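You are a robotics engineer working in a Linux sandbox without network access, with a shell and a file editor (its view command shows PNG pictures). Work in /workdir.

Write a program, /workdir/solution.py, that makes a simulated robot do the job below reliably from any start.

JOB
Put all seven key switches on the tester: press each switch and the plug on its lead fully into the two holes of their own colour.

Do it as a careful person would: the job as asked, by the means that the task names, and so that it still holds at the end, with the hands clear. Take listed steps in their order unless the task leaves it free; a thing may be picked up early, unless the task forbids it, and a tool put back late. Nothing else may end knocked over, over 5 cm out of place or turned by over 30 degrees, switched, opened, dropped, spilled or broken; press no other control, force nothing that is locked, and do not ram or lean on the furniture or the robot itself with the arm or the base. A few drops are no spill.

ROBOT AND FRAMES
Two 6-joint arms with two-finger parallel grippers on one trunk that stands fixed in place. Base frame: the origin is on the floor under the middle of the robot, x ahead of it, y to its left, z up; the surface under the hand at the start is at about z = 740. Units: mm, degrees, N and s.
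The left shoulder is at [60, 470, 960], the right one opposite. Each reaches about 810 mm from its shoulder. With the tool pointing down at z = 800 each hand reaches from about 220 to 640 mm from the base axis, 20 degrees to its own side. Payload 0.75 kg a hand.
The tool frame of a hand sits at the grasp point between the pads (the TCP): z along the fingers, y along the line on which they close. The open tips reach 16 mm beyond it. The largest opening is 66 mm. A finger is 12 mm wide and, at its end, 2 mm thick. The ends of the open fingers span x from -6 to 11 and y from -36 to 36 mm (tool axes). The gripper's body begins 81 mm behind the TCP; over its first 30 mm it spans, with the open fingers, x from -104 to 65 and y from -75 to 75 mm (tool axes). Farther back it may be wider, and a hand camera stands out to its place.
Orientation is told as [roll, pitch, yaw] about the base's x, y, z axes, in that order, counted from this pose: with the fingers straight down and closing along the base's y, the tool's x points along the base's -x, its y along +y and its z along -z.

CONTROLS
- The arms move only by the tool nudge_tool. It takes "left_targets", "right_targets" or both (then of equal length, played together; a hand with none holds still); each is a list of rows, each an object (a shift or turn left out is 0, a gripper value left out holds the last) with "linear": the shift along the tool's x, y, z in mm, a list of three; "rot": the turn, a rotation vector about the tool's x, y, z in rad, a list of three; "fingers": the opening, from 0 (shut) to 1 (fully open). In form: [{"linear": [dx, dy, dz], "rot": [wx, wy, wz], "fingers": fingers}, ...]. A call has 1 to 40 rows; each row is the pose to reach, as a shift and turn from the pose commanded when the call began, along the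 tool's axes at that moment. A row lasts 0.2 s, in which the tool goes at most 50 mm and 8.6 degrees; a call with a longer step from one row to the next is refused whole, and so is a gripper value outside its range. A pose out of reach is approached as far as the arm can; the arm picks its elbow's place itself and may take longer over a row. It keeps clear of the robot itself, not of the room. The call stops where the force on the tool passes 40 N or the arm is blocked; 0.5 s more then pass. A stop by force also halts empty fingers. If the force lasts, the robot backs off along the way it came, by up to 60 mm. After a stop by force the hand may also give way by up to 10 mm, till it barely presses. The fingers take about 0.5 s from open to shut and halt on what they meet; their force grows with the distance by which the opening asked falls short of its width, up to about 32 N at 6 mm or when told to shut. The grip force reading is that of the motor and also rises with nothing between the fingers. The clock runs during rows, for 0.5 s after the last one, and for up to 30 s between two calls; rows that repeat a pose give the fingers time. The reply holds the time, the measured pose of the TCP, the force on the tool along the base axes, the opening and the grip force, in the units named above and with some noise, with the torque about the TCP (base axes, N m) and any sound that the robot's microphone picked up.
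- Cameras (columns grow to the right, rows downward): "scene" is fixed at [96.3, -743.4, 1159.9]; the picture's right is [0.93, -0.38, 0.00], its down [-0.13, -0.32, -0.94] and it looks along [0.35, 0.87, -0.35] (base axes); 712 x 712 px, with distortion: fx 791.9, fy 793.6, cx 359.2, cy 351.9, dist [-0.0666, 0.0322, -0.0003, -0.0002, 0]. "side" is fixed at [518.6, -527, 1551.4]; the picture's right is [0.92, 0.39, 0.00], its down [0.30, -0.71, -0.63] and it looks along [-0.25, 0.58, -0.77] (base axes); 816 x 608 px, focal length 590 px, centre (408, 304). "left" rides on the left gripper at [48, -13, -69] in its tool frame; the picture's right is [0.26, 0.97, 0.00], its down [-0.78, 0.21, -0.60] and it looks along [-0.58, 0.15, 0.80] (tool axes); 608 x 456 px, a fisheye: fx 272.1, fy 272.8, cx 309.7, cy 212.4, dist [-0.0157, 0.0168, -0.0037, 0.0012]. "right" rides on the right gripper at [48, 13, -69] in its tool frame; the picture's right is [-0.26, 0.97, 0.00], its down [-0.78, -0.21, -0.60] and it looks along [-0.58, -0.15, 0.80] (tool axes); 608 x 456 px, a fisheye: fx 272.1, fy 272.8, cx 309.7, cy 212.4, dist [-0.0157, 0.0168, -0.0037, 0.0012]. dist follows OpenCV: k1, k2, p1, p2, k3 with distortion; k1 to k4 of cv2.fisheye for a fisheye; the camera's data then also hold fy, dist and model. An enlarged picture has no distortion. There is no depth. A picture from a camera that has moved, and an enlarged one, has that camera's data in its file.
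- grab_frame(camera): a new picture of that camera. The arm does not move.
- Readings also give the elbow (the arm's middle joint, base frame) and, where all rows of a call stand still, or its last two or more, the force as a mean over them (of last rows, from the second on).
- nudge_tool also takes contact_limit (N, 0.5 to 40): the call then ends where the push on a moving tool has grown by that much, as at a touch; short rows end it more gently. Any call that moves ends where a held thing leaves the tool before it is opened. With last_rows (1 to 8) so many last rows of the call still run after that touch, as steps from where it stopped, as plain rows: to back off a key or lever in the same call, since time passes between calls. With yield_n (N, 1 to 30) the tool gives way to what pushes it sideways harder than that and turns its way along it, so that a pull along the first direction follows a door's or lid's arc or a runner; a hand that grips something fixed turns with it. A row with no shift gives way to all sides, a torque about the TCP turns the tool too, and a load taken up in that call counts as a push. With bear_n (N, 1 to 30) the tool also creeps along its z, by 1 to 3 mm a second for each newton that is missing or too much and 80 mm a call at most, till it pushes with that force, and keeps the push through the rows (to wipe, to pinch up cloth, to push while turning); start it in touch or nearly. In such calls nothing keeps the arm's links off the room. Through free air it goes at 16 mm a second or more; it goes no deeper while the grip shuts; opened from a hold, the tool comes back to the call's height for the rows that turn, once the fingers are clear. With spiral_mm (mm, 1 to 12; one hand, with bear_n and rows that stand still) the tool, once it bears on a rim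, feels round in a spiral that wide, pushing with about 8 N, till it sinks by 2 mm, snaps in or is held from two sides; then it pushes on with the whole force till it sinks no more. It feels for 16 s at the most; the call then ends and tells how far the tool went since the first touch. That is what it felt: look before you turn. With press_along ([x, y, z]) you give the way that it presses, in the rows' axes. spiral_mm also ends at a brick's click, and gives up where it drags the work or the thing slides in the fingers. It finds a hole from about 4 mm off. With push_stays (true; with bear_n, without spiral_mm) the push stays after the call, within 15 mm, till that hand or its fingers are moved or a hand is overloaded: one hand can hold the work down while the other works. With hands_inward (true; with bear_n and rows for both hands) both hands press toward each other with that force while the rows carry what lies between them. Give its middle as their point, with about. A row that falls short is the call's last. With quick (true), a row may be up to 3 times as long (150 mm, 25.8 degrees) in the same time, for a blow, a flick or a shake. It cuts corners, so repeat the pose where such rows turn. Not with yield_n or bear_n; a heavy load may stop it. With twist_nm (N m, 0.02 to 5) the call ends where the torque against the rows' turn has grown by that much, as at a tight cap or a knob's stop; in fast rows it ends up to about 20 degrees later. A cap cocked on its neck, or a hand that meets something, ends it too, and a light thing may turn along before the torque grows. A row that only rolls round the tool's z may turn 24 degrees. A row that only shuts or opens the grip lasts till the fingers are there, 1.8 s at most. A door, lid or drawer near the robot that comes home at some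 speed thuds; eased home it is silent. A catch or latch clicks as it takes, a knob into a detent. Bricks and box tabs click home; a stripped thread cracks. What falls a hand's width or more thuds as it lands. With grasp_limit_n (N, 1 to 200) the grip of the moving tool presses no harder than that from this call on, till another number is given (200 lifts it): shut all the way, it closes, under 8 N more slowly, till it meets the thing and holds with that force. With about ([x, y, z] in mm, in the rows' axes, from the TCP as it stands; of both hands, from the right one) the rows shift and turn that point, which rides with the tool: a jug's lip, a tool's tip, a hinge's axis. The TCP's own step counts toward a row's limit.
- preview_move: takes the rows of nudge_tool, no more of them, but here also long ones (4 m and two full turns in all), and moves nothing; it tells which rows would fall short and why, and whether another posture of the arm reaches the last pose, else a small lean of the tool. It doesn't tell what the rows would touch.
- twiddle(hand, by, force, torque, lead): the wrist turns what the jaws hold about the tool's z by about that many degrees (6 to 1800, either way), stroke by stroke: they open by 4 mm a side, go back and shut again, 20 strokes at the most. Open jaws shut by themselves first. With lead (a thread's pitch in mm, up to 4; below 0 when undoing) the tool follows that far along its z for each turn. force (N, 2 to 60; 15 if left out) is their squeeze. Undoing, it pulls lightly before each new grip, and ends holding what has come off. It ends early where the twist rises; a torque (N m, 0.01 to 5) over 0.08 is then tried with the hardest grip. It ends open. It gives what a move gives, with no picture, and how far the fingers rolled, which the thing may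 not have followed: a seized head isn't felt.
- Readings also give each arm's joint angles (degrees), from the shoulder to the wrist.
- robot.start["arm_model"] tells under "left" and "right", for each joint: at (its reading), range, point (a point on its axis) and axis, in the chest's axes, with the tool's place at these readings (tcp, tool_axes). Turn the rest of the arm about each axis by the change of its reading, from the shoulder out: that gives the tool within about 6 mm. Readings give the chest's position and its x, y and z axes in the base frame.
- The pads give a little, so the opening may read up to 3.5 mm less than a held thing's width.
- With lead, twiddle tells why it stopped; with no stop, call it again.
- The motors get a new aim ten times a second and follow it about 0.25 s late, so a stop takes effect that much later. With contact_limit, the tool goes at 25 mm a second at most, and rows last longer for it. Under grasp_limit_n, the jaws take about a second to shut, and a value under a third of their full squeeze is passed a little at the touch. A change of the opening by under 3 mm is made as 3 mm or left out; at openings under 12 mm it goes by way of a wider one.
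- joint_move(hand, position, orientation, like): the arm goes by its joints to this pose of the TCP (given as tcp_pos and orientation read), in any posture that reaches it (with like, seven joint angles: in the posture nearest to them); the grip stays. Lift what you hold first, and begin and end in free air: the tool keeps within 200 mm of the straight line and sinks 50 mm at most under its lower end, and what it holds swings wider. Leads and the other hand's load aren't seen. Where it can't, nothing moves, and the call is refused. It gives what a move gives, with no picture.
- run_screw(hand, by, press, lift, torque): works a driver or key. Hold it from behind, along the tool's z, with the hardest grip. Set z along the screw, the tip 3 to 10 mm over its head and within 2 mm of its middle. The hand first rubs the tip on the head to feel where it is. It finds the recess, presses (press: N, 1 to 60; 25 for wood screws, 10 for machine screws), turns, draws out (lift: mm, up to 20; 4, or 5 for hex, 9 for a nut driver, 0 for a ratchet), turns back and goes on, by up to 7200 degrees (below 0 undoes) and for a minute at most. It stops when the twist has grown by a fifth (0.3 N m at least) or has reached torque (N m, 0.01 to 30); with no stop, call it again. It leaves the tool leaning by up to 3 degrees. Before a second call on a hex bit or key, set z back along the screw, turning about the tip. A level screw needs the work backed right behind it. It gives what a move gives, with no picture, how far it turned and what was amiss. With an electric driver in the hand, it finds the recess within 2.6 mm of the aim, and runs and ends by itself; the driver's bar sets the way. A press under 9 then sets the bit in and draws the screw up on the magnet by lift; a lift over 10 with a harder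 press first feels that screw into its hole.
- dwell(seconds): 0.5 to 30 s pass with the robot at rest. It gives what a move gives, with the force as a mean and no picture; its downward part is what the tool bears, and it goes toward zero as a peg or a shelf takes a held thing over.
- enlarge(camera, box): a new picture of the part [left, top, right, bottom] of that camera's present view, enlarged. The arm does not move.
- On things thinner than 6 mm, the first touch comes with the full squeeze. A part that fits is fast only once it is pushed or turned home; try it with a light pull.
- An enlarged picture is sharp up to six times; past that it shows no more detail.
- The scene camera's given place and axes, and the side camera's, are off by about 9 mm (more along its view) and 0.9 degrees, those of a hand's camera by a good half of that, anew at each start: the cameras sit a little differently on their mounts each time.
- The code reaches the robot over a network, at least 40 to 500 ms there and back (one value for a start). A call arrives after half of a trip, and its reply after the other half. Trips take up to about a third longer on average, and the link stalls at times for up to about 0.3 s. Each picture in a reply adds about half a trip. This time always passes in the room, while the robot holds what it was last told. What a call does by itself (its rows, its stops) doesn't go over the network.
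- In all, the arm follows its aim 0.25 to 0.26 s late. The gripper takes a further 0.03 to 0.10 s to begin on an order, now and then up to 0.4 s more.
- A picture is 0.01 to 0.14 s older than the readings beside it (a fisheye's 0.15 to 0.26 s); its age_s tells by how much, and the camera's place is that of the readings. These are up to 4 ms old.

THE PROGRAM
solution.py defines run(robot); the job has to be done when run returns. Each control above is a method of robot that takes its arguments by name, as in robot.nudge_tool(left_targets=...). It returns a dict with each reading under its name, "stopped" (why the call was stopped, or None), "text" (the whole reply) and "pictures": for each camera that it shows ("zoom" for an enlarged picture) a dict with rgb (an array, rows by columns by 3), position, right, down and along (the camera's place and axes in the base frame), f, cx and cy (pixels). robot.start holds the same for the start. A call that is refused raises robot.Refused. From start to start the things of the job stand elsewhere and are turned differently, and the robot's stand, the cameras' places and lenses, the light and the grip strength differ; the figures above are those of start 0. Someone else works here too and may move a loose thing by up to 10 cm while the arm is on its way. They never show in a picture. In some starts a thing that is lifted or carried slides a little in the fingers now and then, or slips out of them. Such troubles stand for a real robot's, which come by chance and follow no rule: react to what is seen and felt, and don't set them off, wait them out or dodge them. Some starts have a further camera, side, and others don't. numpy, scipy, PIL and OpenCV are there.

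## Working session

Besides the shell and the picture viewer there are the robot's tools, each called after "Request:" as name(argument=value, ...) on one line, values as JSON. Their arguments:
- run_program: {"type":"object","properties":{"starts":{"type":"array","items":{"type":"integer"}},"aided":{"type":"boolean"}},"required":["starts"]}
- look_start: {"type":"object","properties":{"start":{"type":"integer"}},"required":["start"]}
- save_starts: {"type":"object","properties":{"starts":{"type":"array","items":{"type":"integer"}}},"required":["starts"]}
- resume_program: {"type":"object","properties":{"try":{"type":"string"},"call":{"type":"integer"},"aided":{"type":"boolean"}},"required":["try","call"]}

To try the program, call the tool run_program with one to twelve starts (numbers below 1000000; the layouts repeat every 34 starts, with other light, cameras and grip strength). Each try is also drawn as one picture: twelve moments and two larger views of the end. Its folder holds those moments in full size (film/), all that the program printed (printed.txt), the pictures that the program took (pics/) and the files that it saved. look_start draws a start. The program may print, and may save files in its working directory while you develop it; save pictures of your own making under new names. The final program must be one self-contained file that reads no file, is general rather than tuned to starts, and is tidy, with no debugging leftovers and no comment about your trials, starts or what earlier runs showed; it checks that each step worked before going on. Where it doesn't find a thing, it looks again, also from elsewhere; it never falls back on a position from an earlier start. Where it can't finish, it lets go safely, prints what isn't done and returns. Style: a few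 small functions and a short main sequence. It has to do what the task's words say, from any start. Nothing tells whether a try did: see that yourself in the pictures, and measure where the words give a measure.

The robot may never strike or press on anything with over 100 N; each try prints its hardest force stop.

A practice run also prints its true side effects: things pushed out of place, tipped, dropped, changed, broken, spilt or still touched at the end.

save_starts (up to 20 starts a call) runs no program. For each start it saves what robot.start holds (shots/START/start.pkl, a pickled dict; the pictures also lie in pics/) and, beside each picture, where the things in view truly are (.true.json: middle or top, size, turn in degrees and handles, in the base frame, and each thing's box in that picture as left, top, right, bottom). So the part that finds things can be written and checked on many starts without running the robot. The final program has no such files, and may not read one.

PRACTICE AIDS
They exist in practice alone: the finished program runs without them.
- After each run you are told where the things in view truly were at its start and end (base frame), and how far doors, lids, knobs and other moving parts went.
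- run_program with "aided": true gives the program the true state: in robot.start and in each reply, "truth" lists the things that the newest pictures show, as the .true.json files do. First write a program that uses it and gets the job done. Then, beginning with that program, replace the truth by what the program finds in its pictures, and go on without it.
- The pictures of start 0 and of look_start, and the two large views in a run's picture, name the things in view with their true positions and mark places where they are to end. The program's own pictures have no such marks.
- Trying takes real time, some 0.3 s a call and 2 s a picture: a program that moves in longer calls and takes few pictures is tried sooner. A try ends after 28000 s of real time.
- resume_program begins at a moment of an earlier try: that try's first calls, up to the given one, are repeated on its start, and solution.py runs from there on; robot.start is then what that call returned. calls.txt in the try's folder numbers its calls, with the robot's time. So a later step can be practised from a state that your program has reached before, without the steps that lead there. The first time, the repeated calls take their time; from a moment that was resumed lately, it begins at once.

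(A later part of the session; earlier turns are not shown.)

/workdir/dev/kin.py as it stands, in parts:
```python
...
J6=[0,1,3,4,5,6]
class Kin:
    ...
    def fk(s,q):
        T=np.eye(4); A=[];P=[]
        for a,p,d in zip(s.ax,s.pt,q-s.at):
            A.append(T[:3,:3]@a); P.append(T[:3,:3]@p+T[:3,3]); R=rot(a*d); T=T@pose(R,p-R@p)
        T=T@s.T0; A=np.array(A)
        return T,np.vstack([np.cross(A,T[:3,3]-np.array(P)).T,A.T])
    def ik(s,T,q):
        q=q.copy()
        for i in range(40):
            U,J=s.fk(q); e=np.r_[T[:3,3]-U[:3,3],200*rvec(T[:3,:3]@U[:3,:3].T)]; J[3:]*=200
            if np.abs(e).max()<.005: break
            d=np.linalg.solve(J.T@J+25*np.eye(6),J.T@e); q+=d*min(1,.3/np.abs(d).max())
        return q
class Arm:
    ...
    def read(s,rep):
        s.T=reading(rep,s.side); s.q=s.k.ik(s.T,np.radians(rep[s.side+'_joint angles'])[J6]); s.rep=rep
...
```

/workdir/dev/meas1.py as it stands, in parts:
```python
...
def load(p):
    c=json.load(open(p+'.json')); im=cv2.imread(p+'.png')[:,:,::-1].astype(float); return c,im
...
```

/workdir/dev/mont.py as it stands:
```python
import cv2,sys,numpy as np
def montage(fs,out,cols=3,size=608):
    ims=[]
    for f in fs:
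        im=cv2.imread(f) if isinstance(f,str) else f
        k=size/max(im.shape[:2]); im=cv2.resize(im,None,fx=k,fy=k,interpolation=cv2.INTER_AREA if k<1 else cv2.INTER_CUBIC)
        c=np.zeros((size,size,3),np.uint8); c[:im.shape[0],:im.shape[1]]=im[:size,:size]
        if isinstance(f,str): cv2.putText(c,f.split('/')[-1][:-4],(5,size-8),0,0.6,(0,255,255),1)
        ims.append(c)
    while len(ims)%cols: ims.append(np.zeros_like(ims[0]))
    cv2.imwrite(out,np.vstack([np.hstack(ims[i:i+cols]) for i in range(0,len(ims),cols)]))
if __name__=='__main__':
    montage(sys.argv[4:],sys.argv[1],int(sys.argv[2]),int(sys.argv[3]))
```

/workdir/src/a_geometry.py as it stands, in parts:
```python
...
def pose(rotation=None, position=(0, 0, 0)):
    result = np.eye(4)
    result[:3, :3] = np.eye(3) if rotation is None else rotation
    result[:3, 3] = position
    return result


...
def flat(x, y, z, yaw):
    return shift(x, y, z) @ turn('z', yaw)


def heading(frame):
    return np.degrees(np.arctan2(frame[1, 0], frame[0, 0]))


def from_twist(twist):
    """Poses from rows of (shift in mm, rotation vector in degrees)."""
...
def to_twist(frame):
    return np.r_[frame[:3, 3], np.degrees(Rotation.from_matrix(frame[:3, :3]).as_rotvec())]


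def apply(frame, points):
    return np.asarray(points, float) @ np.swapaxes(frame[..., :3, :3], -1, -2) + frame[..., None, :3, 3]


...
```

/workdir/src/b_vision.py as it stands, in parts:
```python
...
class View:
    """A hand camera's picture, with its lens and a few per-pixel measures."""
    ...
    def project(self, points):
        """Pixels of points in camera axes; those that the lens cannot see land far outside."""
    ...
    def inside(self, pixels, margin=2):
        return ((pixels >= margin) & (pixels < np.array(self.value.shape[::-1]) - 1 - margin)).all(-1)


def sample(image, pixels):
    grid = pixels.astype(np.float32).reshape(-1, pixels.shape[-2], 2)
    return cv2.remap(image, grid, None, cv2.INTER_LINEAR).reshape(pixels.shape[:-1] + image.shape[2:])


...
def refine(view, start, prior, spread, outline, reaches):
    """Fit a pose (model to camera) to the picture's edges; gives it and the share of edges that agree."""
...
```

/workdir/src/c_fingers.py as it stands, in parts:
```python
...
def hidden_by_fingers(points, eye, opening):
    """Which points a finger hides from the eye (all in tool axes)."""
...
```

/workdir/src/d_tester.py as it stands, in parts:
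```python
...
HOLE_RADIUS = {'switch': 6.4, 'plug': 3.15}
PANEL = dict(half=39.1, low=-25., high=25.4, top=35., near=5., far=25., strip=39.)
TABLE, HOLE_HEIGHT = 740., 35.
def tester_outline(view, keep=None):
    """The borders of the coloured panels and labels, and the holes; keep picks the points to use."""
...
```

View /workdir/start0/pics/000_scene.png

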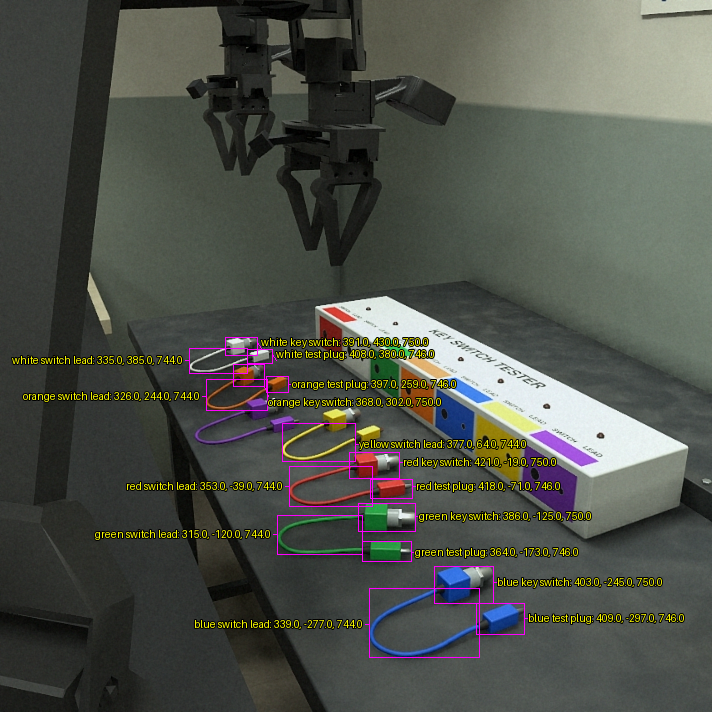

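View /workdir/tmp/a.png

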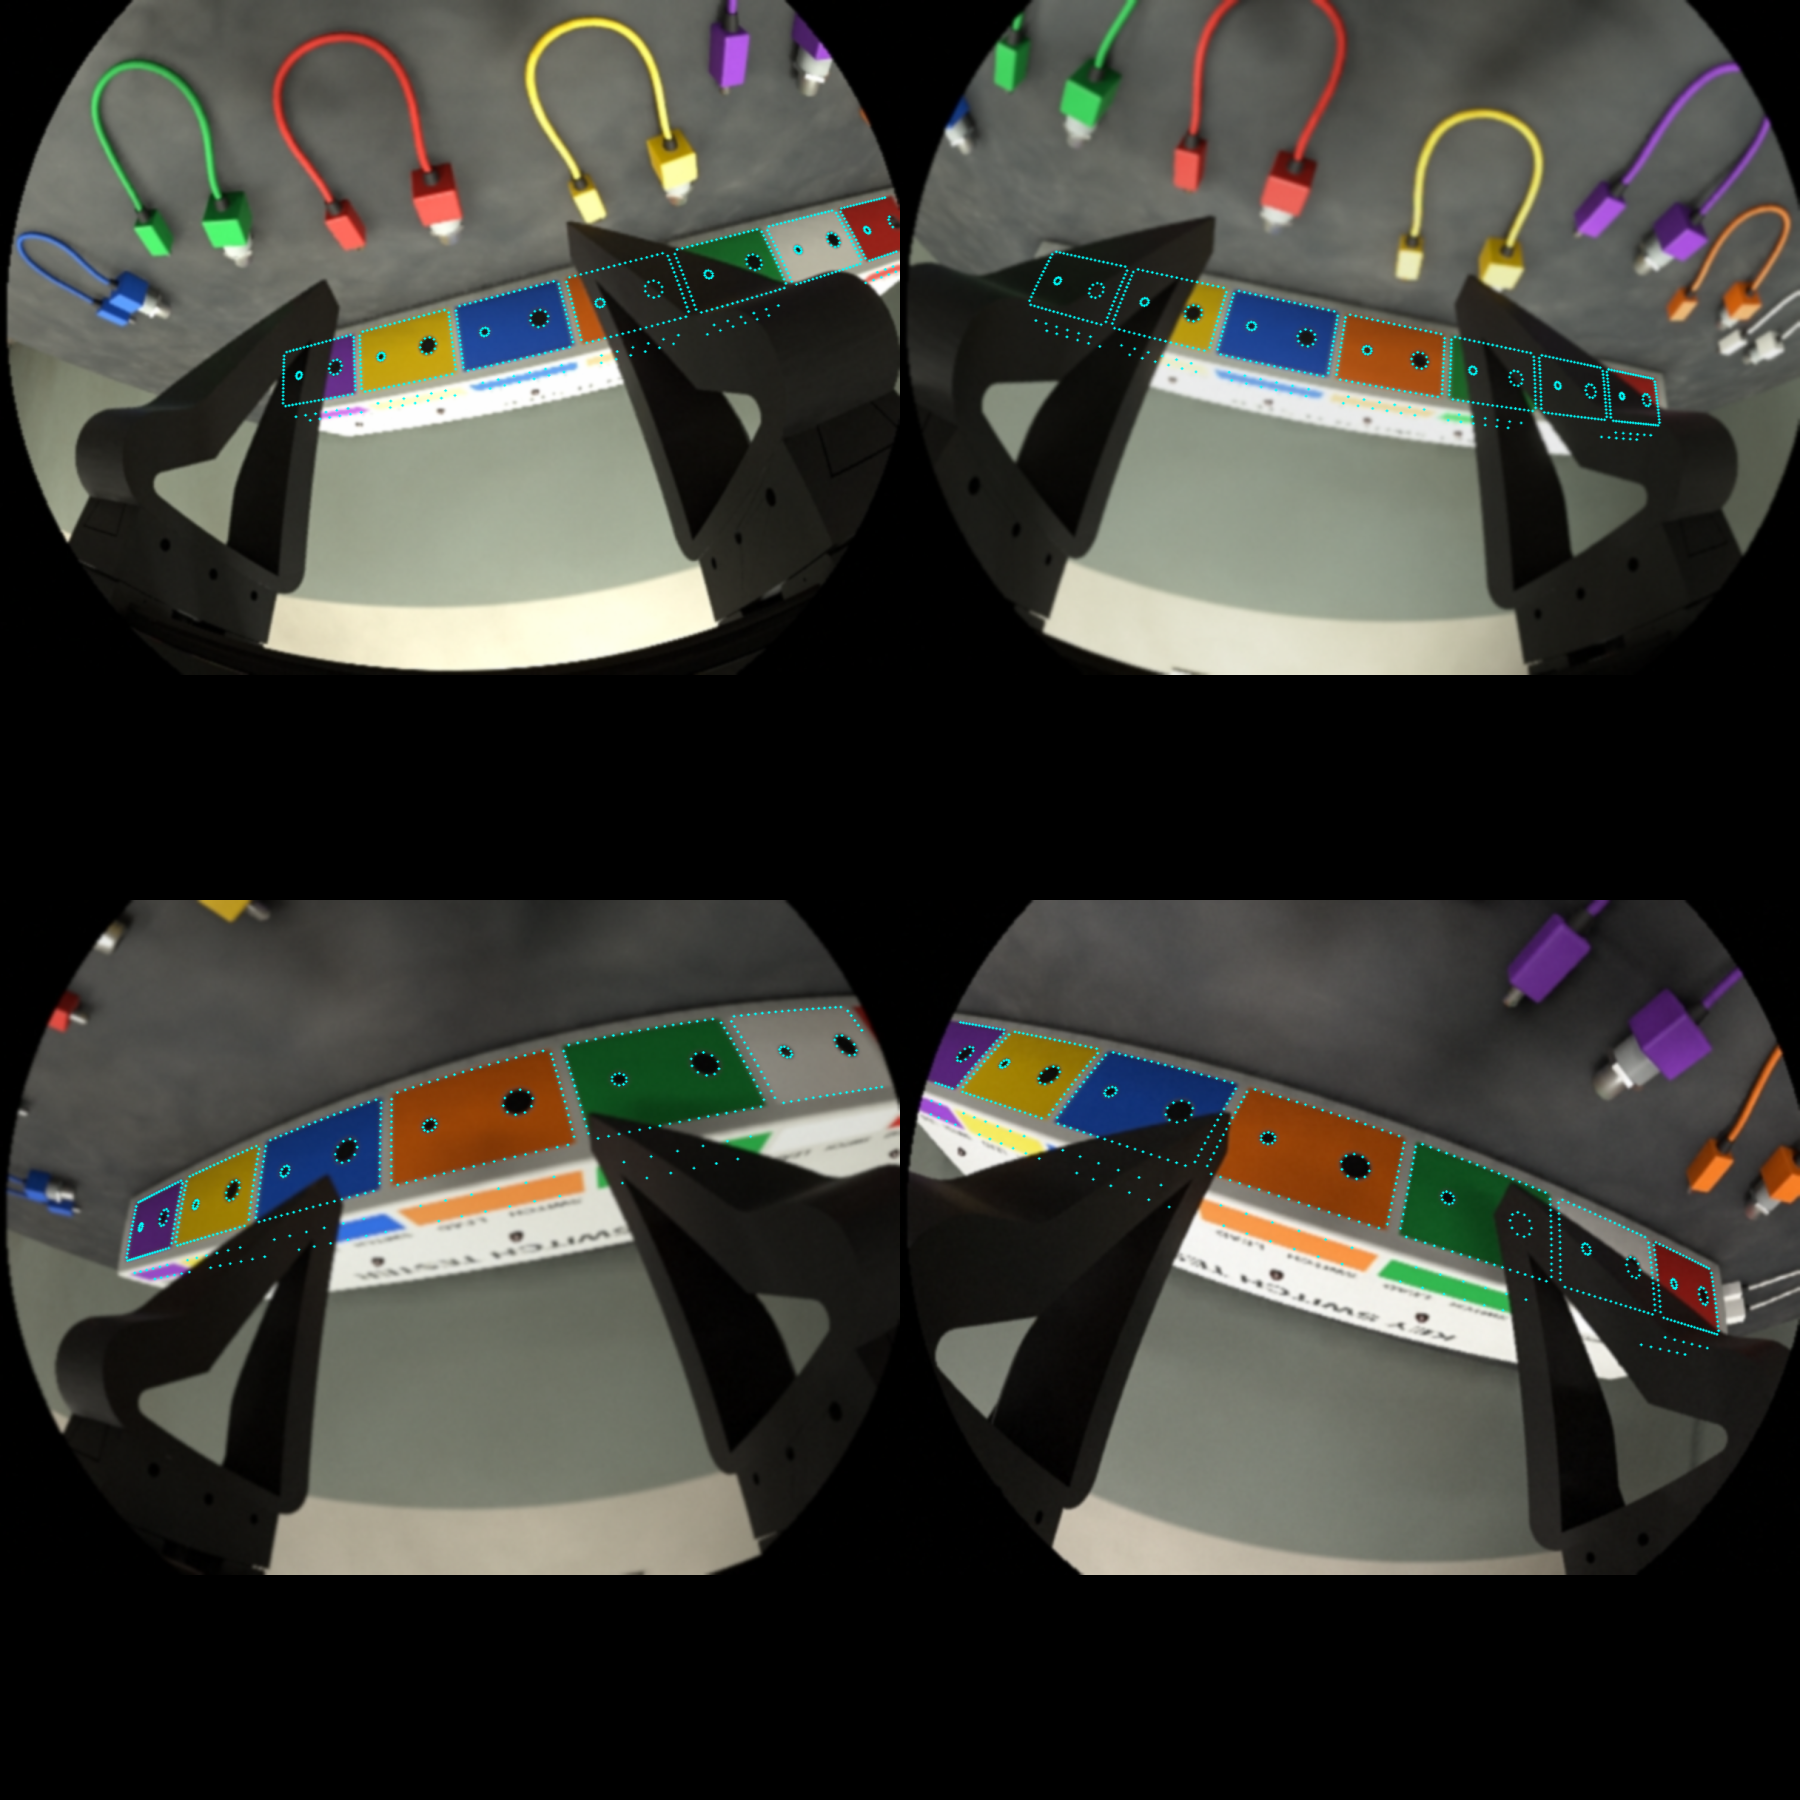

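```bash
cd /workdir; cat solution.py | tail -60; python3 - <<'E'
import pickle
s=pickle.load(open('shots/0/start.pkl','rb'))
print(s.keys()); print(s['arm_model']); print(s['text'][:1500] if 'text' in s else '')
E
cat shots/0/pics/*scene*.true.json | head -c 2500
```

```text
def reading(rep,side):
    return pose(Rot.from_euler('xyz',rep[side+'_orientation'],degrees=True).as_matrix()@R0,rep[side+'_tcp_pos'])
J6=[0,1,3,4,5,6]
class Kin:
    def __init__(s,start,side):
        m=start['arm_model'][side]; c=np.array(start['chest position'])
        s.at=np.radians(m['at'])[J6]; s.pt=np.array(m['point'])[J6]+c; s.ax=np.array(m['axis'])[J6]; s.ax/=np.linalg.norm(s.ax,axis=1)[:,None]
        s.rng=np.radians(m['range'])[J6]
        s.T0=pose(Rot.from_matrix(np.array(m['tool_axes']).T).as_matrix(),np.array(m['tcp'])+c)
    def fk(s,q):
        T=np.eye(4); A=[];P=[]
        for a,p,d in zip(s.ax,s.pt,q-s.at):
            A.append(T[:3,:3]@a); P.append(T[:3,:3]@p+T[:3,3]); R=rot(a*d); T=T@pose(R,p-R@p)
        T=T@s.T0; A=np.array(A)
        return T,np.vstack([np.cross(A,T[:3,3]-np.array(P)).T,A.T])
    def ik(s,T,q):
        q=q.copy()
        for i in range(40):
            U,J=s.fk(q); e=np.r_[T[:3,3]-U[:3,3],200*rvec(T[:3,:3]@U[:3,:3].T)]; J[3:]*=200
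            if np.abs(e).max()<.005: break
            d=np.linalg.solve(J.T@J+25*np.eye(6),J.T@e); q+=d*min(1,.3/np.abs(d).max())
        return q
class Arm:
    def __init__(s,robot,side,log):
        s.r=robot; s.side=side; s.k=Kin(robot.start,side); s.log=log; s.read(robot.start); s.cmd=s.T.copy()
    def read(s,rep):
        s.T=reading(rep,s.side); s.q=s.k.ik(s.T,np.radians(rep[s.side+'_joint angles'])[J6]); s.rep=rep
    def note(s,rep,tag=''):
        s.read(rep); s.log.append(dict(side=s.side,cmd=s.cmd.copy(),tag=tag,rep={k:v for k,v in rep.items() if k!='text'}))
    def sync(s,T):
        e=Rot.from_matrix(T[:3,:3]@R0).as_euler('xyz',degrees=True)
        rep=s.r.joint_move(hand=s.side,position=T[:3,3].tolist(),orientation=e.tolist(),like=s.rep[s.side+'_joint angles']); s.cmd=T.copy(); s.note(rep,'sync')
    def go(s,T,fingers=None,step=25,hold=0,tag='',**kw):
        D=np.linalg.inv(s.cmd)@T; d=D[:3,3]; w=rvec(D[:3,:3])
        n=int(max(1,np.ceil(np.linalg.norm(d)/step),np.ceil(np.linalg.norm(w)/0.1)))
        rows=[{'linear':(d*min(1,(i+1)/n)).tolist(),'rot':(w*min(1,(i+1)/n)).tolist()} for i in range(n+hold)]
        if fingers is not None:
            for r in rows: r['fingers']=fingers
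        rep=s.r.nudge_tool(**{s.side+'_targets':rows},**kw); s.cmd=T.copy(); s.note(rep,tag)
        if rep['stopped']: print('stopped',rep['stopped'])
        return rep
    def pic(s,box=None,tag=''):
        rep=s.r.grab_frame(camera=s.side) if box is None else s.r.enlarge(camera=s.side,box=box)
        s.log.append(dict(side=s.side,cmd=s.cmd.copy(),tag='pic '+tag,rep={k:v for k,v in s.rep.items() if k not in('text','pictures')},keys=list(rep),pic=list(rep['pictures'].values())[0]))
def run(robot):
    log=[]
    a=Arm(robot,'right',log)
    a.sync(hand([400,-200,950],0,30))
    a.go(hand([480,-100,880],0,30),hold=2)
    q0=a.k.ik(a.cmd,a.q)
    for i in range(3): a.note(robot.dwell(seconds=1),'dwell')
    for j,st,n in((0,.1,6),(1,.3,8),(2,.2,6),(3,.2,5),(4,.2,5)):
        seq=list(range(1,n+1))+list(range(n-1,-n-1,-1))+list(range(-n+1,1))
        for s in seq:
            qc=q0.copy(); qc[j]+=np.radians(st*s)
            a.go(a.k.fk(qc)[0],tag='j%d'%j)
    qc=q0+np.radians([2,-3,3,3,3,3]); a.go(a.k.fk(qc)[0],tag='step')
    for i in range(8): a.note(robot.dwell(seconds=.5),'dwell')
    a.note(robot.dwell(seconds=10),'dwell')
    pickle.dump((({k:v for k,v in robot.start.items()}),log),open('log.pkl','wb'))
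dict_keys(['stopped', 'text', 'time_s', 'left_tcp_pos', 'left_orientation', 'left_ft_force', 'left_moment', 'left_opening', 'left_gripper_force', 'left_joint angles', 'left_elbow', 'right_tcp_pos', 'right_orientation', 'right_ft_force', 'right_moment', 'right_opening', 'right_gripper_force', 'right_joint angles', 'right_elbow', 'chest position', 'chest axes', 'pictures', 'arm_model'])
{'left': {'at': [39.84, 4.4, 0.0, 84.79, -0.1, 91.49, 39.72], 'range': [[-175.0, 175.0], [-104.0, 70.0], [0.0, 0.0], [2.0, 178.0], [-175.0, 175.0], [-105.0, 126.0], [-175.0, 175.0]], 'point': [[60.0, 470.0, -48.0], [60.0, 470.0, 0.0], [60.0, 470.0, 0.0], [123.2, 417.2, 294.6], [276.8, 289.1, 297.4], [353.6, 225.0, 298.8], [352.7, 226.0, 194.1]], 'axis': [[0.0, 0.0, -1.0], [0.6407, 0.7678, 0.0], [0.0, 0.0, 0.0], [0.6407, 0.7678, 0.0], [-0.7677, 0.6406, -0.0143], [0.6407, 0.7678, 0.0017], [0.008, -0.0088, 0.9999]], 'slides': [False, False, False, False, False, False, False], 'tcp': [352.0, 226.8, 99.1], 'tool_axes': [[-1.0, 0.0014, 0.0072], [0.0014, 1.0, 0.0088], [-0.0072, 0.0088, -0.9999]]}, 'right': {'at': [53.16, 22.87, 0.0, 65.01, -0.02, 92.84, 53.04], 'range': [[-175.0, 175.0], [-104.0, 70.0], [0.0, 0.0], [2.0, 178.0], [-175.0, 175.0], [-105.0, 126.0], [-175.0, 175.0]], 'point': [[60.0, -470.0, -48.1], [60.0, -470.0, 0.0], [60.0, -470.0, 0.0], [162.8, -332.8, 253.3], [282.6, -172.8, 260.7], [342.6, -92.9, 264.4], [341.8, -93.9, 159.6]], 'axis': [[0.0, 0.0, 1.0], [-0.8003, 0.5996, 0.0], [0.0, 0.0, 0.0], [-0.8003, 0.5996, 0.0], [0.5992, 0.7998, 0.0369], [-0.8003, 0.5996, -0.0004], [-0.0073, -0.0103, -0.9999]], 'slides': [False, False, False, False, False, False, False], 'tcp': [341.2, -94.9, 64.6], 'tool_axes': [[-1.0, -0.0012, 0.0065], [-0.0012, 0.9999, -0.0103], [-0.0065, -0.0103, -0.9999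]]}}
time_s: 0.0
left_tcp_pos: [352.1, 226.6, 1059.0]
left_orientation: [0.5, 0.4, -0.1]
left_ft_force: [-0.7, -0.6, -0.6]
left_moment: [-0.06, 0.0, 0.01]
left_opening: 66.0
left_gripper_force: 0.1
left_joint angles: [39.8, 4.4, 0.0, 84.8, -0.1, 91.5, 39.7]
left_elbow: [123.1, 416.9, 1255.0]
right_tcp_pos: [341.4, -94.9, 1024.5]
right_orientation: [-0.6, 0.4, 0.1]
right_ft_force: [-0.2, -0.2, 0.8]
right_moment: [0.04, 0.0, -0.01]
right_opening: 66.0
right_gripper_force: 0.0
right_joint angles: [53.2, 22.9, 0.0, 65.0, 0.0, 92.8, 53.0]
right_elbow: [163.1, -332.9, 1213.0]
chest position: [0.1, 0.0, 960.0]
chest axes: [[1.0, 0.0, 0.0], [0.0, 1.0, 0.0], [0.0, 0.0, 1.0]]
{"time_s": 0.0, "things": [{"name": "red switch lead", "centre": [353.0, -39.0, 744.0], "corners": [[327.0, -55.0, 742.0], [397.0, -69.0, 746.0], [395.0, -16.0, 750.0], [327.0, -16.0, 742.0]], "top_z": 750.0, "box": [289, 466, 372, 506]}, {"name": "red key switch", "centre": [421.0, -19.0, 750.0], "size": [20.0, 20.0, 56.0], "yaw": -96.0, "tilt": 90, "foot_top_z": [740.0, 760.0], "box": [349, 452, 399, 478]}, {"name": "red test plug", "centre": [418.0, -71.0, 746.0], "size": [13.0, 13.0, 46.0], "yaw": -96.0, "tilt": 90, "foot_top_z": [740.0, 753.0], "box": [370, 479, 412, 498]}, {"name": "white switch lead", "centre": [335.0, 385.0, 744.0], "corners": [[302.0, 392.0, 742.0], [316.0, 359.0, 742.0], [388.0, 374.0, 746.0], [366.0, 422.0, 750.0]], "top_z": 750.0, "box": [189, 348, 247, 373]}, {"name": "white key switch", "centre": [391.0, 430.0, 750.0], "size": [20.0, 20.0, 56.0], "yaw": -74.0, "tilt": 90, "foot_top_z": [740.0, 760.0], "box": [225, 337, 257, 355]}, {"name": "white test plug", "centre": [408.0, 380.0, 746.0], "size": [13.0, 13.0, 46.0], "yaw": -74.0, "tilt": 90, "foot_top_z": [740.0, 753.0], "box":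 [247, 349, 272, 363]}, {"name": "green switch lead", "centre": [315.0, -120.0, 744.0], "corners": [[283.0, -126.0, 742.0], [345.0, -163.0, 746.0], [363.0, -114.0, 750.0], [296.0, -92.0, 742.0]], "top_z": 750.0, "box": [277, 515, 362, 554]}, {"name": "green key switch", "centre": [386.0, -125.0, 750.0], "size": [20.0, 20.0, 56.0], "yaw": -117.0, "tilt": 90, "foot_top_z": [740.0, 760.0], "box": [358, 503, 415, 531]}, {"name": "green test plug", "centre": [364.0, -173.0, 746.0], "size": [13.0, 13.0, 46.0], "yaw": -117.0, "tilt": 90, "foot_top_z": [740.0, 753.0], "box": [362, 541, 411, 561]}, {"name": "orange switch lead", "centre": [326.0, 244.0, 744.0], "corners": [[294.0, 246.0, 742.0], [310.0, 215.0, 742.0], [379.0, 248.0, 746.0], [346.0, 288.0, 750.0]], "top_z": 750.0, "box": [206, 379, 267, 410]}, {"name": "orange key switch", "centre": [368.0, 302.0, 750.0], "size": [20.0, 20.0, 56.0], "yaw": -58.0, "tilt": 90, "foot_top_z": [740.0, 760.0], "box": [233, 364, 264, 386]}, {"name": "orange test plug", "centre": [397.0, 259.0, 746.0], "size": [13.0, 13.0, 46.0], "yaw": -58.0, "tilt": 90, "foot_top_z": [740.0, 753.0], "box": [266, 376, 288, 392]}, {"name": "blue switch lead", "centre": [339.0, -277.0, 744.0], "corners": [[311.0, -259.0, 742.0], [316.0, -296.0, 742.0], [388.0, -298.0, 746.0], [377.0, -247.0, 750.0]], "top_z": 750.0, "box": [369, 588, 47
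```

```bash
cd /workdir; cat > dev/common.py <<'E'
import sys,pickle,time,glob,json,os; sys.path.insert(0,'dev')
for _f in sorted(glob.glob('src/*.py')): exec(compile(open(_f).read(),_f,'exec'))
import mont
np.set_printoptions(precision=2,suppress=True,linewidth=200)
def rd(rep,side): return pose(Rotation.from_euler('xyz',rep[side+'_orientation'],degrees=True).as_matrix()@np.diag([-1,1,-1]),rep[side+'_tcp_pos'])
def canvas(v,k=2): return cv2.resize(v.rgb[:,:,::-1].astype(np.uint8),None,fx=k,fy=k)
def dots(im,v,pts,col=(255,255,0),k=2,r=20):
    for u in v.project(pts):
        if v.inside(u): cv2.circle(im,tuple(np.round((u*k+(k-1)/2)*16).astype(int).tolist()),r,col,-1,cv2.LINE_AA,4)
    return im
def draw(v,T,outline,im=None,col=(255,255,0),k=2):
    if im is None: im=canvas(v,k)
    for p,_,_,_ in outline: dots(im,v,apply(T,p),col,k)
    return im
E
cat > dev/t_strip.py <<'E'
exec(open('dev/common.py').read())
F=pickle.load(open('tmp/tfits.pkl','rb'))
rows={'near':[],'far':[],'foot':[],'top':[]}
for s,side,i,pic,T,tool,mount,rep in F:
    v=View(pic)
    ol=tester_outline(v,lambda p:p[:,0]<1)
    T,a=refine(v,T,T,(20,20,20,5,5,5),lambda _:ol,(3,3))
    c=inv(T)[:3,3]
    if c[0]<-260: continue
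    for col,y in STATIONS.items():
        if col=='white' or abs(y-c[1])>110: continue
        ys=np.linspace(y-30,y+30,13)
        zs=np.arange(20,80,.1)
        P=np.array([[(0,yy,z) for z in zs] for yy in ys])
        if hidden_by_fingers(apply(mount@T,P[:,::50].reshape(-1,3)),mount[:3,3],66).any(): continue
        px=v.project(apply(T,P))
        if not v.inside(px).all(): continue
        sat=sample(v.saturation*v.value,px).mean(0); val=sample(v.value,px).mean(0)
        m=zs>29; pk=sat[m].max(); base=sat[m].min()
        idx=np.where(m&(sat>(pk+base)/2))[0]
        if pk<30: continue
        rows['near'].append((c[0],c[2],zs[idx[0]])); rows['far'].append((c[0],c[2],zs[idx[-1]]))
        g=np.gradient(sample(v.rgb,px).mean(0).min(-1)); mm=(zs>28.5)&(zs<zs[idx[0]])
        if mm.any(): rows['top'].append((c[0],c[2],zs[mm][np.argmax(g[mm])]))
        zs=np.arange(-45,-29,.1); P=np.array([[(0,yy,z) for z in zs] for yy in ys]); px=v.project(apply(T,P))
        g=np.gradient(sample(v.value,px).mean(0)); rows['foot'].append((c[0],c[2],zs[np.argmax(g)]))
for k,r in rows.items():
    r=np.array(r); sl=(r[:,2]-r[:,1])/(0-r[:,0])  # dz/dx of the ray
    w=np.ones(len(r))
    for _ in range(10):
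        A=np.c_[np.ones(len(r)),-sl]; x=np.linalg.lstsq(A*w[:,None],r[:,2]*w,rcond=None)[0]; e=A@x-r[:,2]; w=1/(1+(e/.4)**2)
    print(k,len(r),'z,x',x,'mad',np.median(abs(e)),'slopes',sl.min(),sl.max(),'median',np.median(r[:,2]))
E
python3 dev/t_strip.py
```

```text
near 83 z,x [35.39  3.95] mad 0.17423518474092248 slopes -2.5300780819036146 -0.2542201599057325 median 37.300000000000246
far 83 z,x [34.82 26.19] mad 0.181686803415694 slopes -1.8150698229189497 -0.11511328855430583 median 45.50000000000036
foot 83 z,x [-32.86   0.16] mad 0.20880092893460045 slopes -4.107603467056008 -0.5211436892894249 median -32.699999999999825
top 83 z,x [32.77  0.46] mad 0.2241827292273797 slopes -2.7779749281418513 -0.2674496059684813 median 33.000000000000185
```

```bash
cd /workdir; sed -i "s/top=35., near=5., far=25., strip=39.)/top=35.1, near=4., far=26.)/" src/d_tester.py; cat > dev/t_err.py <<'E'
exec(open('dev/common.py').read())
from kin import Kin,J6
from scipy.optimize import least_squares
F=pickle.load(open('tmp/tfits.pkl','rb'))
D={}
for s,side,i,pic,T,tool,mount,rep in F:
    v=View(pic); ol=tester_outline(v)
    T,a=refine(v,T,T,(20,20,20,5,5,5),lambda _:ol,(5,3,3))
    D.setdefault(s,[]).append((side,i,T,tool,mount,rep))
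pickle.dump(D,open('tmp/D.pkl','wb'))
E
python3 dev/t_err.py
cat > dev/t_err2.py <<'E'
exec(open('dev/common.py').read())
from kin import Kin,J6
from scipy.optimize import least_squares
D=pickle.load(open('tmp/D.pkl','rb'))
for s,L in D.items():
    start,_=pickle.load(open(f'runs/008_start{s}/log.pkl','rb'))
    K={k:Kin(start,k) for k in('left','right')}
    Q=[K[side].ik(tool,np.radians(rep[side+'_joint angles'])[J6]) for side,i,T,tool,mount,rep in L]
    for model in ('joints','tool','both'):
        def res(x,prior=True):
            W=flat(x[0],x[1],775,x[2]); r=[]
            for (side,i,T,tool,mount,rep),q in zip(L,Q):
                o=x[3:15] if side=='left' else x[15:]
                U=K[side].fk(q+np.radians(o[:6]))[0]@from_twist(o[6:])
                e=to_twist(inv(U)@W@inv(T)@inv(mount)); e[:3]=U[:3,:3]@e[:3]; e[3:]=U[:3,:3]@e[3:]
                r.append(e*[1,1,1,3,3,3])
            if not prior: return np.array(r)/[1,1,1,3,3,3]
            sg={'joints':[3]*6+[1,1,1,.3,.3,.3],'tool':[.01]*6+[5]*6,'both':[3]*6+[5]*6}[model]
            return np.r_[np.ravel(r),x[3:]/np.r_[sg,sg]]
        W0=L[0][3]@L[0][4]@L[0][2]
        x=least_squares(res,np.r_[W0[0,3],W0[1,3],heading(W0),np.zeros(24)]).x
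        r=res(x,False)
        print(s,model,'W',x[:3],'rms',np.sqrt((r**2).mean(0)))
        if model!='tool': print('    L',x[3:15],'\n    R',x[15:])
        if model=='both' and s in(4,17): print(np.c_[r,np.degrees(Q)])
E
python3 dev/t_err2.py
```

```text
0 joints W [522.97  79.23   3.9 ] rms [0.72 0.67 0.8  0.11 0.2  0.16]
    L [-0.37 -0.19  0.24  2.05 -0.56  1.48 -0.45  0.78 -0.23  0.28  0.75 -0.01] 
    R [-0.04  0.47 -0.06  0.3   0.2   1.78  0.21 -1.09 -0.18 -0.31 -0.08  0.02]
0 tool W [523.8   80.27   3.75] rms [1.03 0.95 0.74 0.4  0.39 0.37]
0 both W [523.99  76.33   3.68] rms [0.59 0.5  0.8  0.12 0.18 0.16]
    L [-0.15  0.09 -0.23  1.75 -0.46  0.43 -1.02  0.92  0.12  0.36  1.13 -1.2 ] 
    R [-0.13  0.66 -0.17  0.18  0.38  0.53  0.52 -2.62 -1.21 -0.56 -0.12  1.47]
4 joints W [420.89 -12.71   4.96] rms [4.5  2.74 7.7  1.36 1.55 0.6 ]
    L [ 0.19 -2.65  2.2   2.71 -2.54  6.06 -2.21 -0.24 12.96  1.36 -0.05 -0.06] 
    R [-0.25  0.85 -0.63 -2.87  1.57  1.84 -0.4   1.92 -0.12  0.25  0.36  0.02]
4 tool W [429.04  -3.25   4.43] rms [4.71 3.04 8.21 1.42 1.95 0.91]
4 both W [430.29 -15.96   3.98] rms [3.4  3.45 6.64 1.4  1.52 0.65]
    L [ 0.72 -4.39  1.68  2.53 -2.34  1.41 -7.54  5.2  33.62  0.19  1.17 -3.91] 
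    R [-1.39  0.78 -0.66 -2.9   1.59  0.45 -0.68  5.86  0.51  0.27  0.49  1.26]
[[  0.95   0.25   0.31  -0.04   0.18  -0.11  56.61  29.56  75.09 -13.11  68.59  60.36]
 [ -0.15   1.16   0.17  -0.19   0.31  -0.18  36.68  12.25 100.43  -0.01  68.01  36.74]
 [  1.35   0.45   0.4   -0.07  -0.15  -0.01  67.69  39.76  76.89 -32.74  57.02  84.15]
 [  1.33   0.11  -0.16   0.04  -0.02   0.05  56.14  20.1  114.77 -38.63  27.91  67.76]
 [ -2.42   0.37   0.39  -0.11  -0.22   0.03  55.05  26.07  97.44 -18.02  54.49  84.63]
 [ -1.42  -0.1   -0.32  -0.01   0.02   0.17  46.48  10.58 129.13 -47.72  29.09  86.11]
 [  0.11  -0.21   0.3   -0.07  -0.05   0.07  58.94  27.07 100.21 -37.88  43.75  84.66]
 [  0.28  -0.56  -0.81   0.25  -0.04  -0.01  47.18  34.45  71.77  -8.02  68.26  49.49]
 [  6.6   -2.89  -0.34   0.93   1.91   0.2   56.52  29.6   74.76 -12.96  69.    60.25]
 [ -1.74  -6.21 -18.87   1.22  -0.27   0.81  36.6   12.17 100.58   0.03  67.99  36.42]
 [ -4.53   2.08  -8.27   1.28   1.2    0.21  67.71  39.6   77.17 -33.11  56.74  84.43]
 [  0.56  -7.09  -2.28   1.48   0.97   0.45  61.25  28.35 100.43 -37.    54.44 103.33]
 [  5.28   5.62   3.28   0.62   1.66   0.54  52.11  23.53 104.39 -11.61  42.29  39.83]
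 [  1.84  -0.54   2.76   0.63   1.67   0.56  46.31  10.47 129.36 -48.02  28.93  86.21]
 [  0.53   0.18  13.08  -0.29  -4.55  -2.23  59.09  27.01 100.34 -37.95  43.85  84.94]
 [ -8.56   7.37   9.21  -4.93  -2.1    0.34  47.09  34.1   72.42  -7.86  67.77  49.55]]
8 joints W [515.2  -17.2    0.21] rms [0.54 0.83 0.44 0.16 0.19 0.18]
    L [ 1.31  0.73 -0.39 -1.99 -0.92  0.7   0.29 -0.17  0.25  0.08 -0.   -0.01] 
    R [-0.81  0.09  0.51  0.47  1.4  -0.58 -0.63  0.18 -0.63 -0.04  0.14 -0.01]
8 tool W [515.73  -5.04   1.19] rms [1.31 2.06 1.19 0.54 0.47 0.45]
8 both W [515.71 -16.6    0.3 ] rms [0.49 0.77 0.49 0.17 0.18 0.17]
    L [ 1.2   0.69 -0.38 -2.01 -0.88  0.19  0.77 -0.49  0.42  0.1   0.02 -0.52] 
    R [-0.78  0.32  0.38  0.43  1.54 -0.16 -1.71  0.63 -1.64 -0.29  0.08 -0.44]
17 joints W [479.24 -17.34  -5.75] rms [0.34 0.29 0.4  0.08 0.2  0.04]
    L [ 0.83  0.68 -0.52 -3.14 -0.87 -0.81  0.17 -0.02  0.28  0.2   0.05  0.01] 
    R [ 0.1   0.1   0.15  0.77 -2.84  2.94 -0.61  0.09  0.04 -0.12  0.37  0.03]
17 tool W [477.54 -16.21  -5.55] rms [2.55 2.45 0.87 0.81 0.58 0.56]
17 both W [480.21 -16.45  -5.67] rms [0.36 0.24 0.37 0.07 0.18 0.04]
    L [ 0.71  0.7  -0.58 -3.22 -0.78 -0.21  0.41 -0.06  0.39  0.32  0.1   0.6 ] 
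    R [ 0.16  0.23 -0.02  0.61 -2.71  0.8  -1.52  0.44  0.18 -0.29  0.51  2.23]
[[  0.48  -0.19   0.59   0.06   0.17  -0.03  56.72  29.75  74.84 -13.05  68.74  60.49]
 [  0.46   0.28  -0.4   -0.01   0.24   0.03  36.6   12.14 100.43  -0.19  68.41  36.58]
 [  0.09   0.2    0.    -0.1   -0.12   0.06  67.92  39.72  76.87 -33.06  57.01  84.7 ]
 [ -0.32   0.13  -0.18   0.09  -0.23  -0.04  56.11  20.28 114.85 -39.2   27.89  68.36]
 [ -0.43   0.16  -0.09  -0.01  -0.05   0.04  55.04  26.12  97.28 -17.73  54.89  84.66]
 [  0.07  -0.19  -0.29   0.01   0.15  -0.01  46.39  10.79 129.48 -48.67  28.96  87.25]
 [ -0.05  -0.09   0.19   0.02   0.01  -0.05  59.13  26.93 100.5  -38.36  43.63  85.21]
 [ -0.3   -0.24   0.05   0.02  -0.16  -0.03  47.04  34.02  72.29  -7.83  67.96  49.49]
 [  0.07   0.32   0.41   0.04   0.27  -0.02  56.66  29.08  75.64 -13.12  68.28  60.5 ]
 [  0.62   0.21   0.26   0.02   0.31  -0.09  36.95  12.08 100.53  -0.24  68.02  36.88]
 [  0.54   0.22   0.25  -0.02   0.06   0.03  67.75  39.83  77.15 -33.11  56.72  84.32]
 [ -0.3    0.19  -0.54  -0.18  -0.2   -0.02  61.35  28.86 100.37 -37.19  54.53 103.71]
 [ -0.03  -0.48  -0.57   0.11  -0.18   0.04  52.25  23.88 104.5  -12.03  42.43  40.35]
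 [ -0.65  -0.16  -0.7    0.07  -0.23   0.02  46.39  11.35 129.28 -49.31  28.59  87.57]
 [ -0.25  -0.04   0.2   -0.08  -0.16  -0.03  58.89  27.14 100.19 -38.27  43.67  85.05]
 [ -0.01  -0.33   0.35  -0.01   0.02  -0.02  47.31  34.2   72.01  -8.08  67.99  49.84]]
23 joints W [435.24  29.43   0.15] rms [0.32 0.31 0.56 0.1  0.17 0.07]
    L [-0.52  0.44  0.13 -0.2   0.24  2.63  0.18  0.47 -0.08  0.25 -0.04 -0.03] 
    R [ 0.73  0.31 -0.02 -0.1  -2.8   0.55 -0.54 -0.08 -0.15 -0.17  0.47  0.01]
23 tool W [435.61  23.74  -0.42] rms [2.29 1.23 1.11 0.34 0.52 0.15]
23 both W [435.52  31.48   0.31] rms [0.26 0.27 0.52 0.1  0.14 0.06]
    L [-0.62  0.5   0.13 -0.27  0.38  0.73  0.54  1.31 -0.62  0.45 -0.08 -2.03] 
    R [ 0.87  0.52 -0.31 -0.3  -2.65  0.17 -1.13  0.58 -0.13 -0.34  0.67  0.48]
31 joints W [545.83  94.14   0.65] rms [0.78 1.21 1.21 0.21 0.37 0.29]
    L [ 0.43 -0.27  0.5   0.19 -0.65 -0.33 -0.47 -0.47  0.18  0.12  0.54  0.  ] 
    R [ 0.03  0.16  0.21 -0.88  0.78 -1.82  0.2   0.04  0.34  0.01  0.05 -0.02]
31 tool W [548.24  97.72   0.81] rms [0.98 1.19 1.21 0.28 0.45 0.33]
31 both W [547.47  91.72   0.47] rms [0.72 1.2  1.17 0.22 0.37 0.29]
    L [ 0.47 -0.15  0.25  0.   -0.61 -0.1  -1.19 -1.48  0.81  0.18  0.8   0.29] 
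    R [-0.17  0.05  0.29 -0.9   0.73 -0.49  0.63 -0.6   0.84  0.07  0.11 -1.36]
```

```bash
cd /workdir; ls runs/004_start0/pics runs/005_start0/pics runs/006_start0/pics | grep png | tr '\n' ' '; python3 dev/mont.py tmp/a.png 4 450 $(ls runs/006_start0/pics/*.png | grep -v '000_' | tail -16)
```

```text
000_left.png 000_right.png 000_scene.png 000_side.png 002_right.png 003_zoom.png 005_right.png 007_zoom.png 009_right.png 010_zoom.png 014_zoom.png 015_zoom.png 016_zoom.png 000_left.png 000_right.png 000_scene.png 000_side.png 002_right.png 003_zoom.png 006_right.png 007_zoom.png 008_zoom.png 085_right.png 092_right.png 093_zoom.png 094_zoom.png 095_zoom.png 099_zoom.png 100_zoom.png 102_zoom.png 105_zoom.png 107_zoom.png 110_zoom.png 111_right.png 113_zoom.png 116_zoom.png 117_right.png 118_zoom.png 
```

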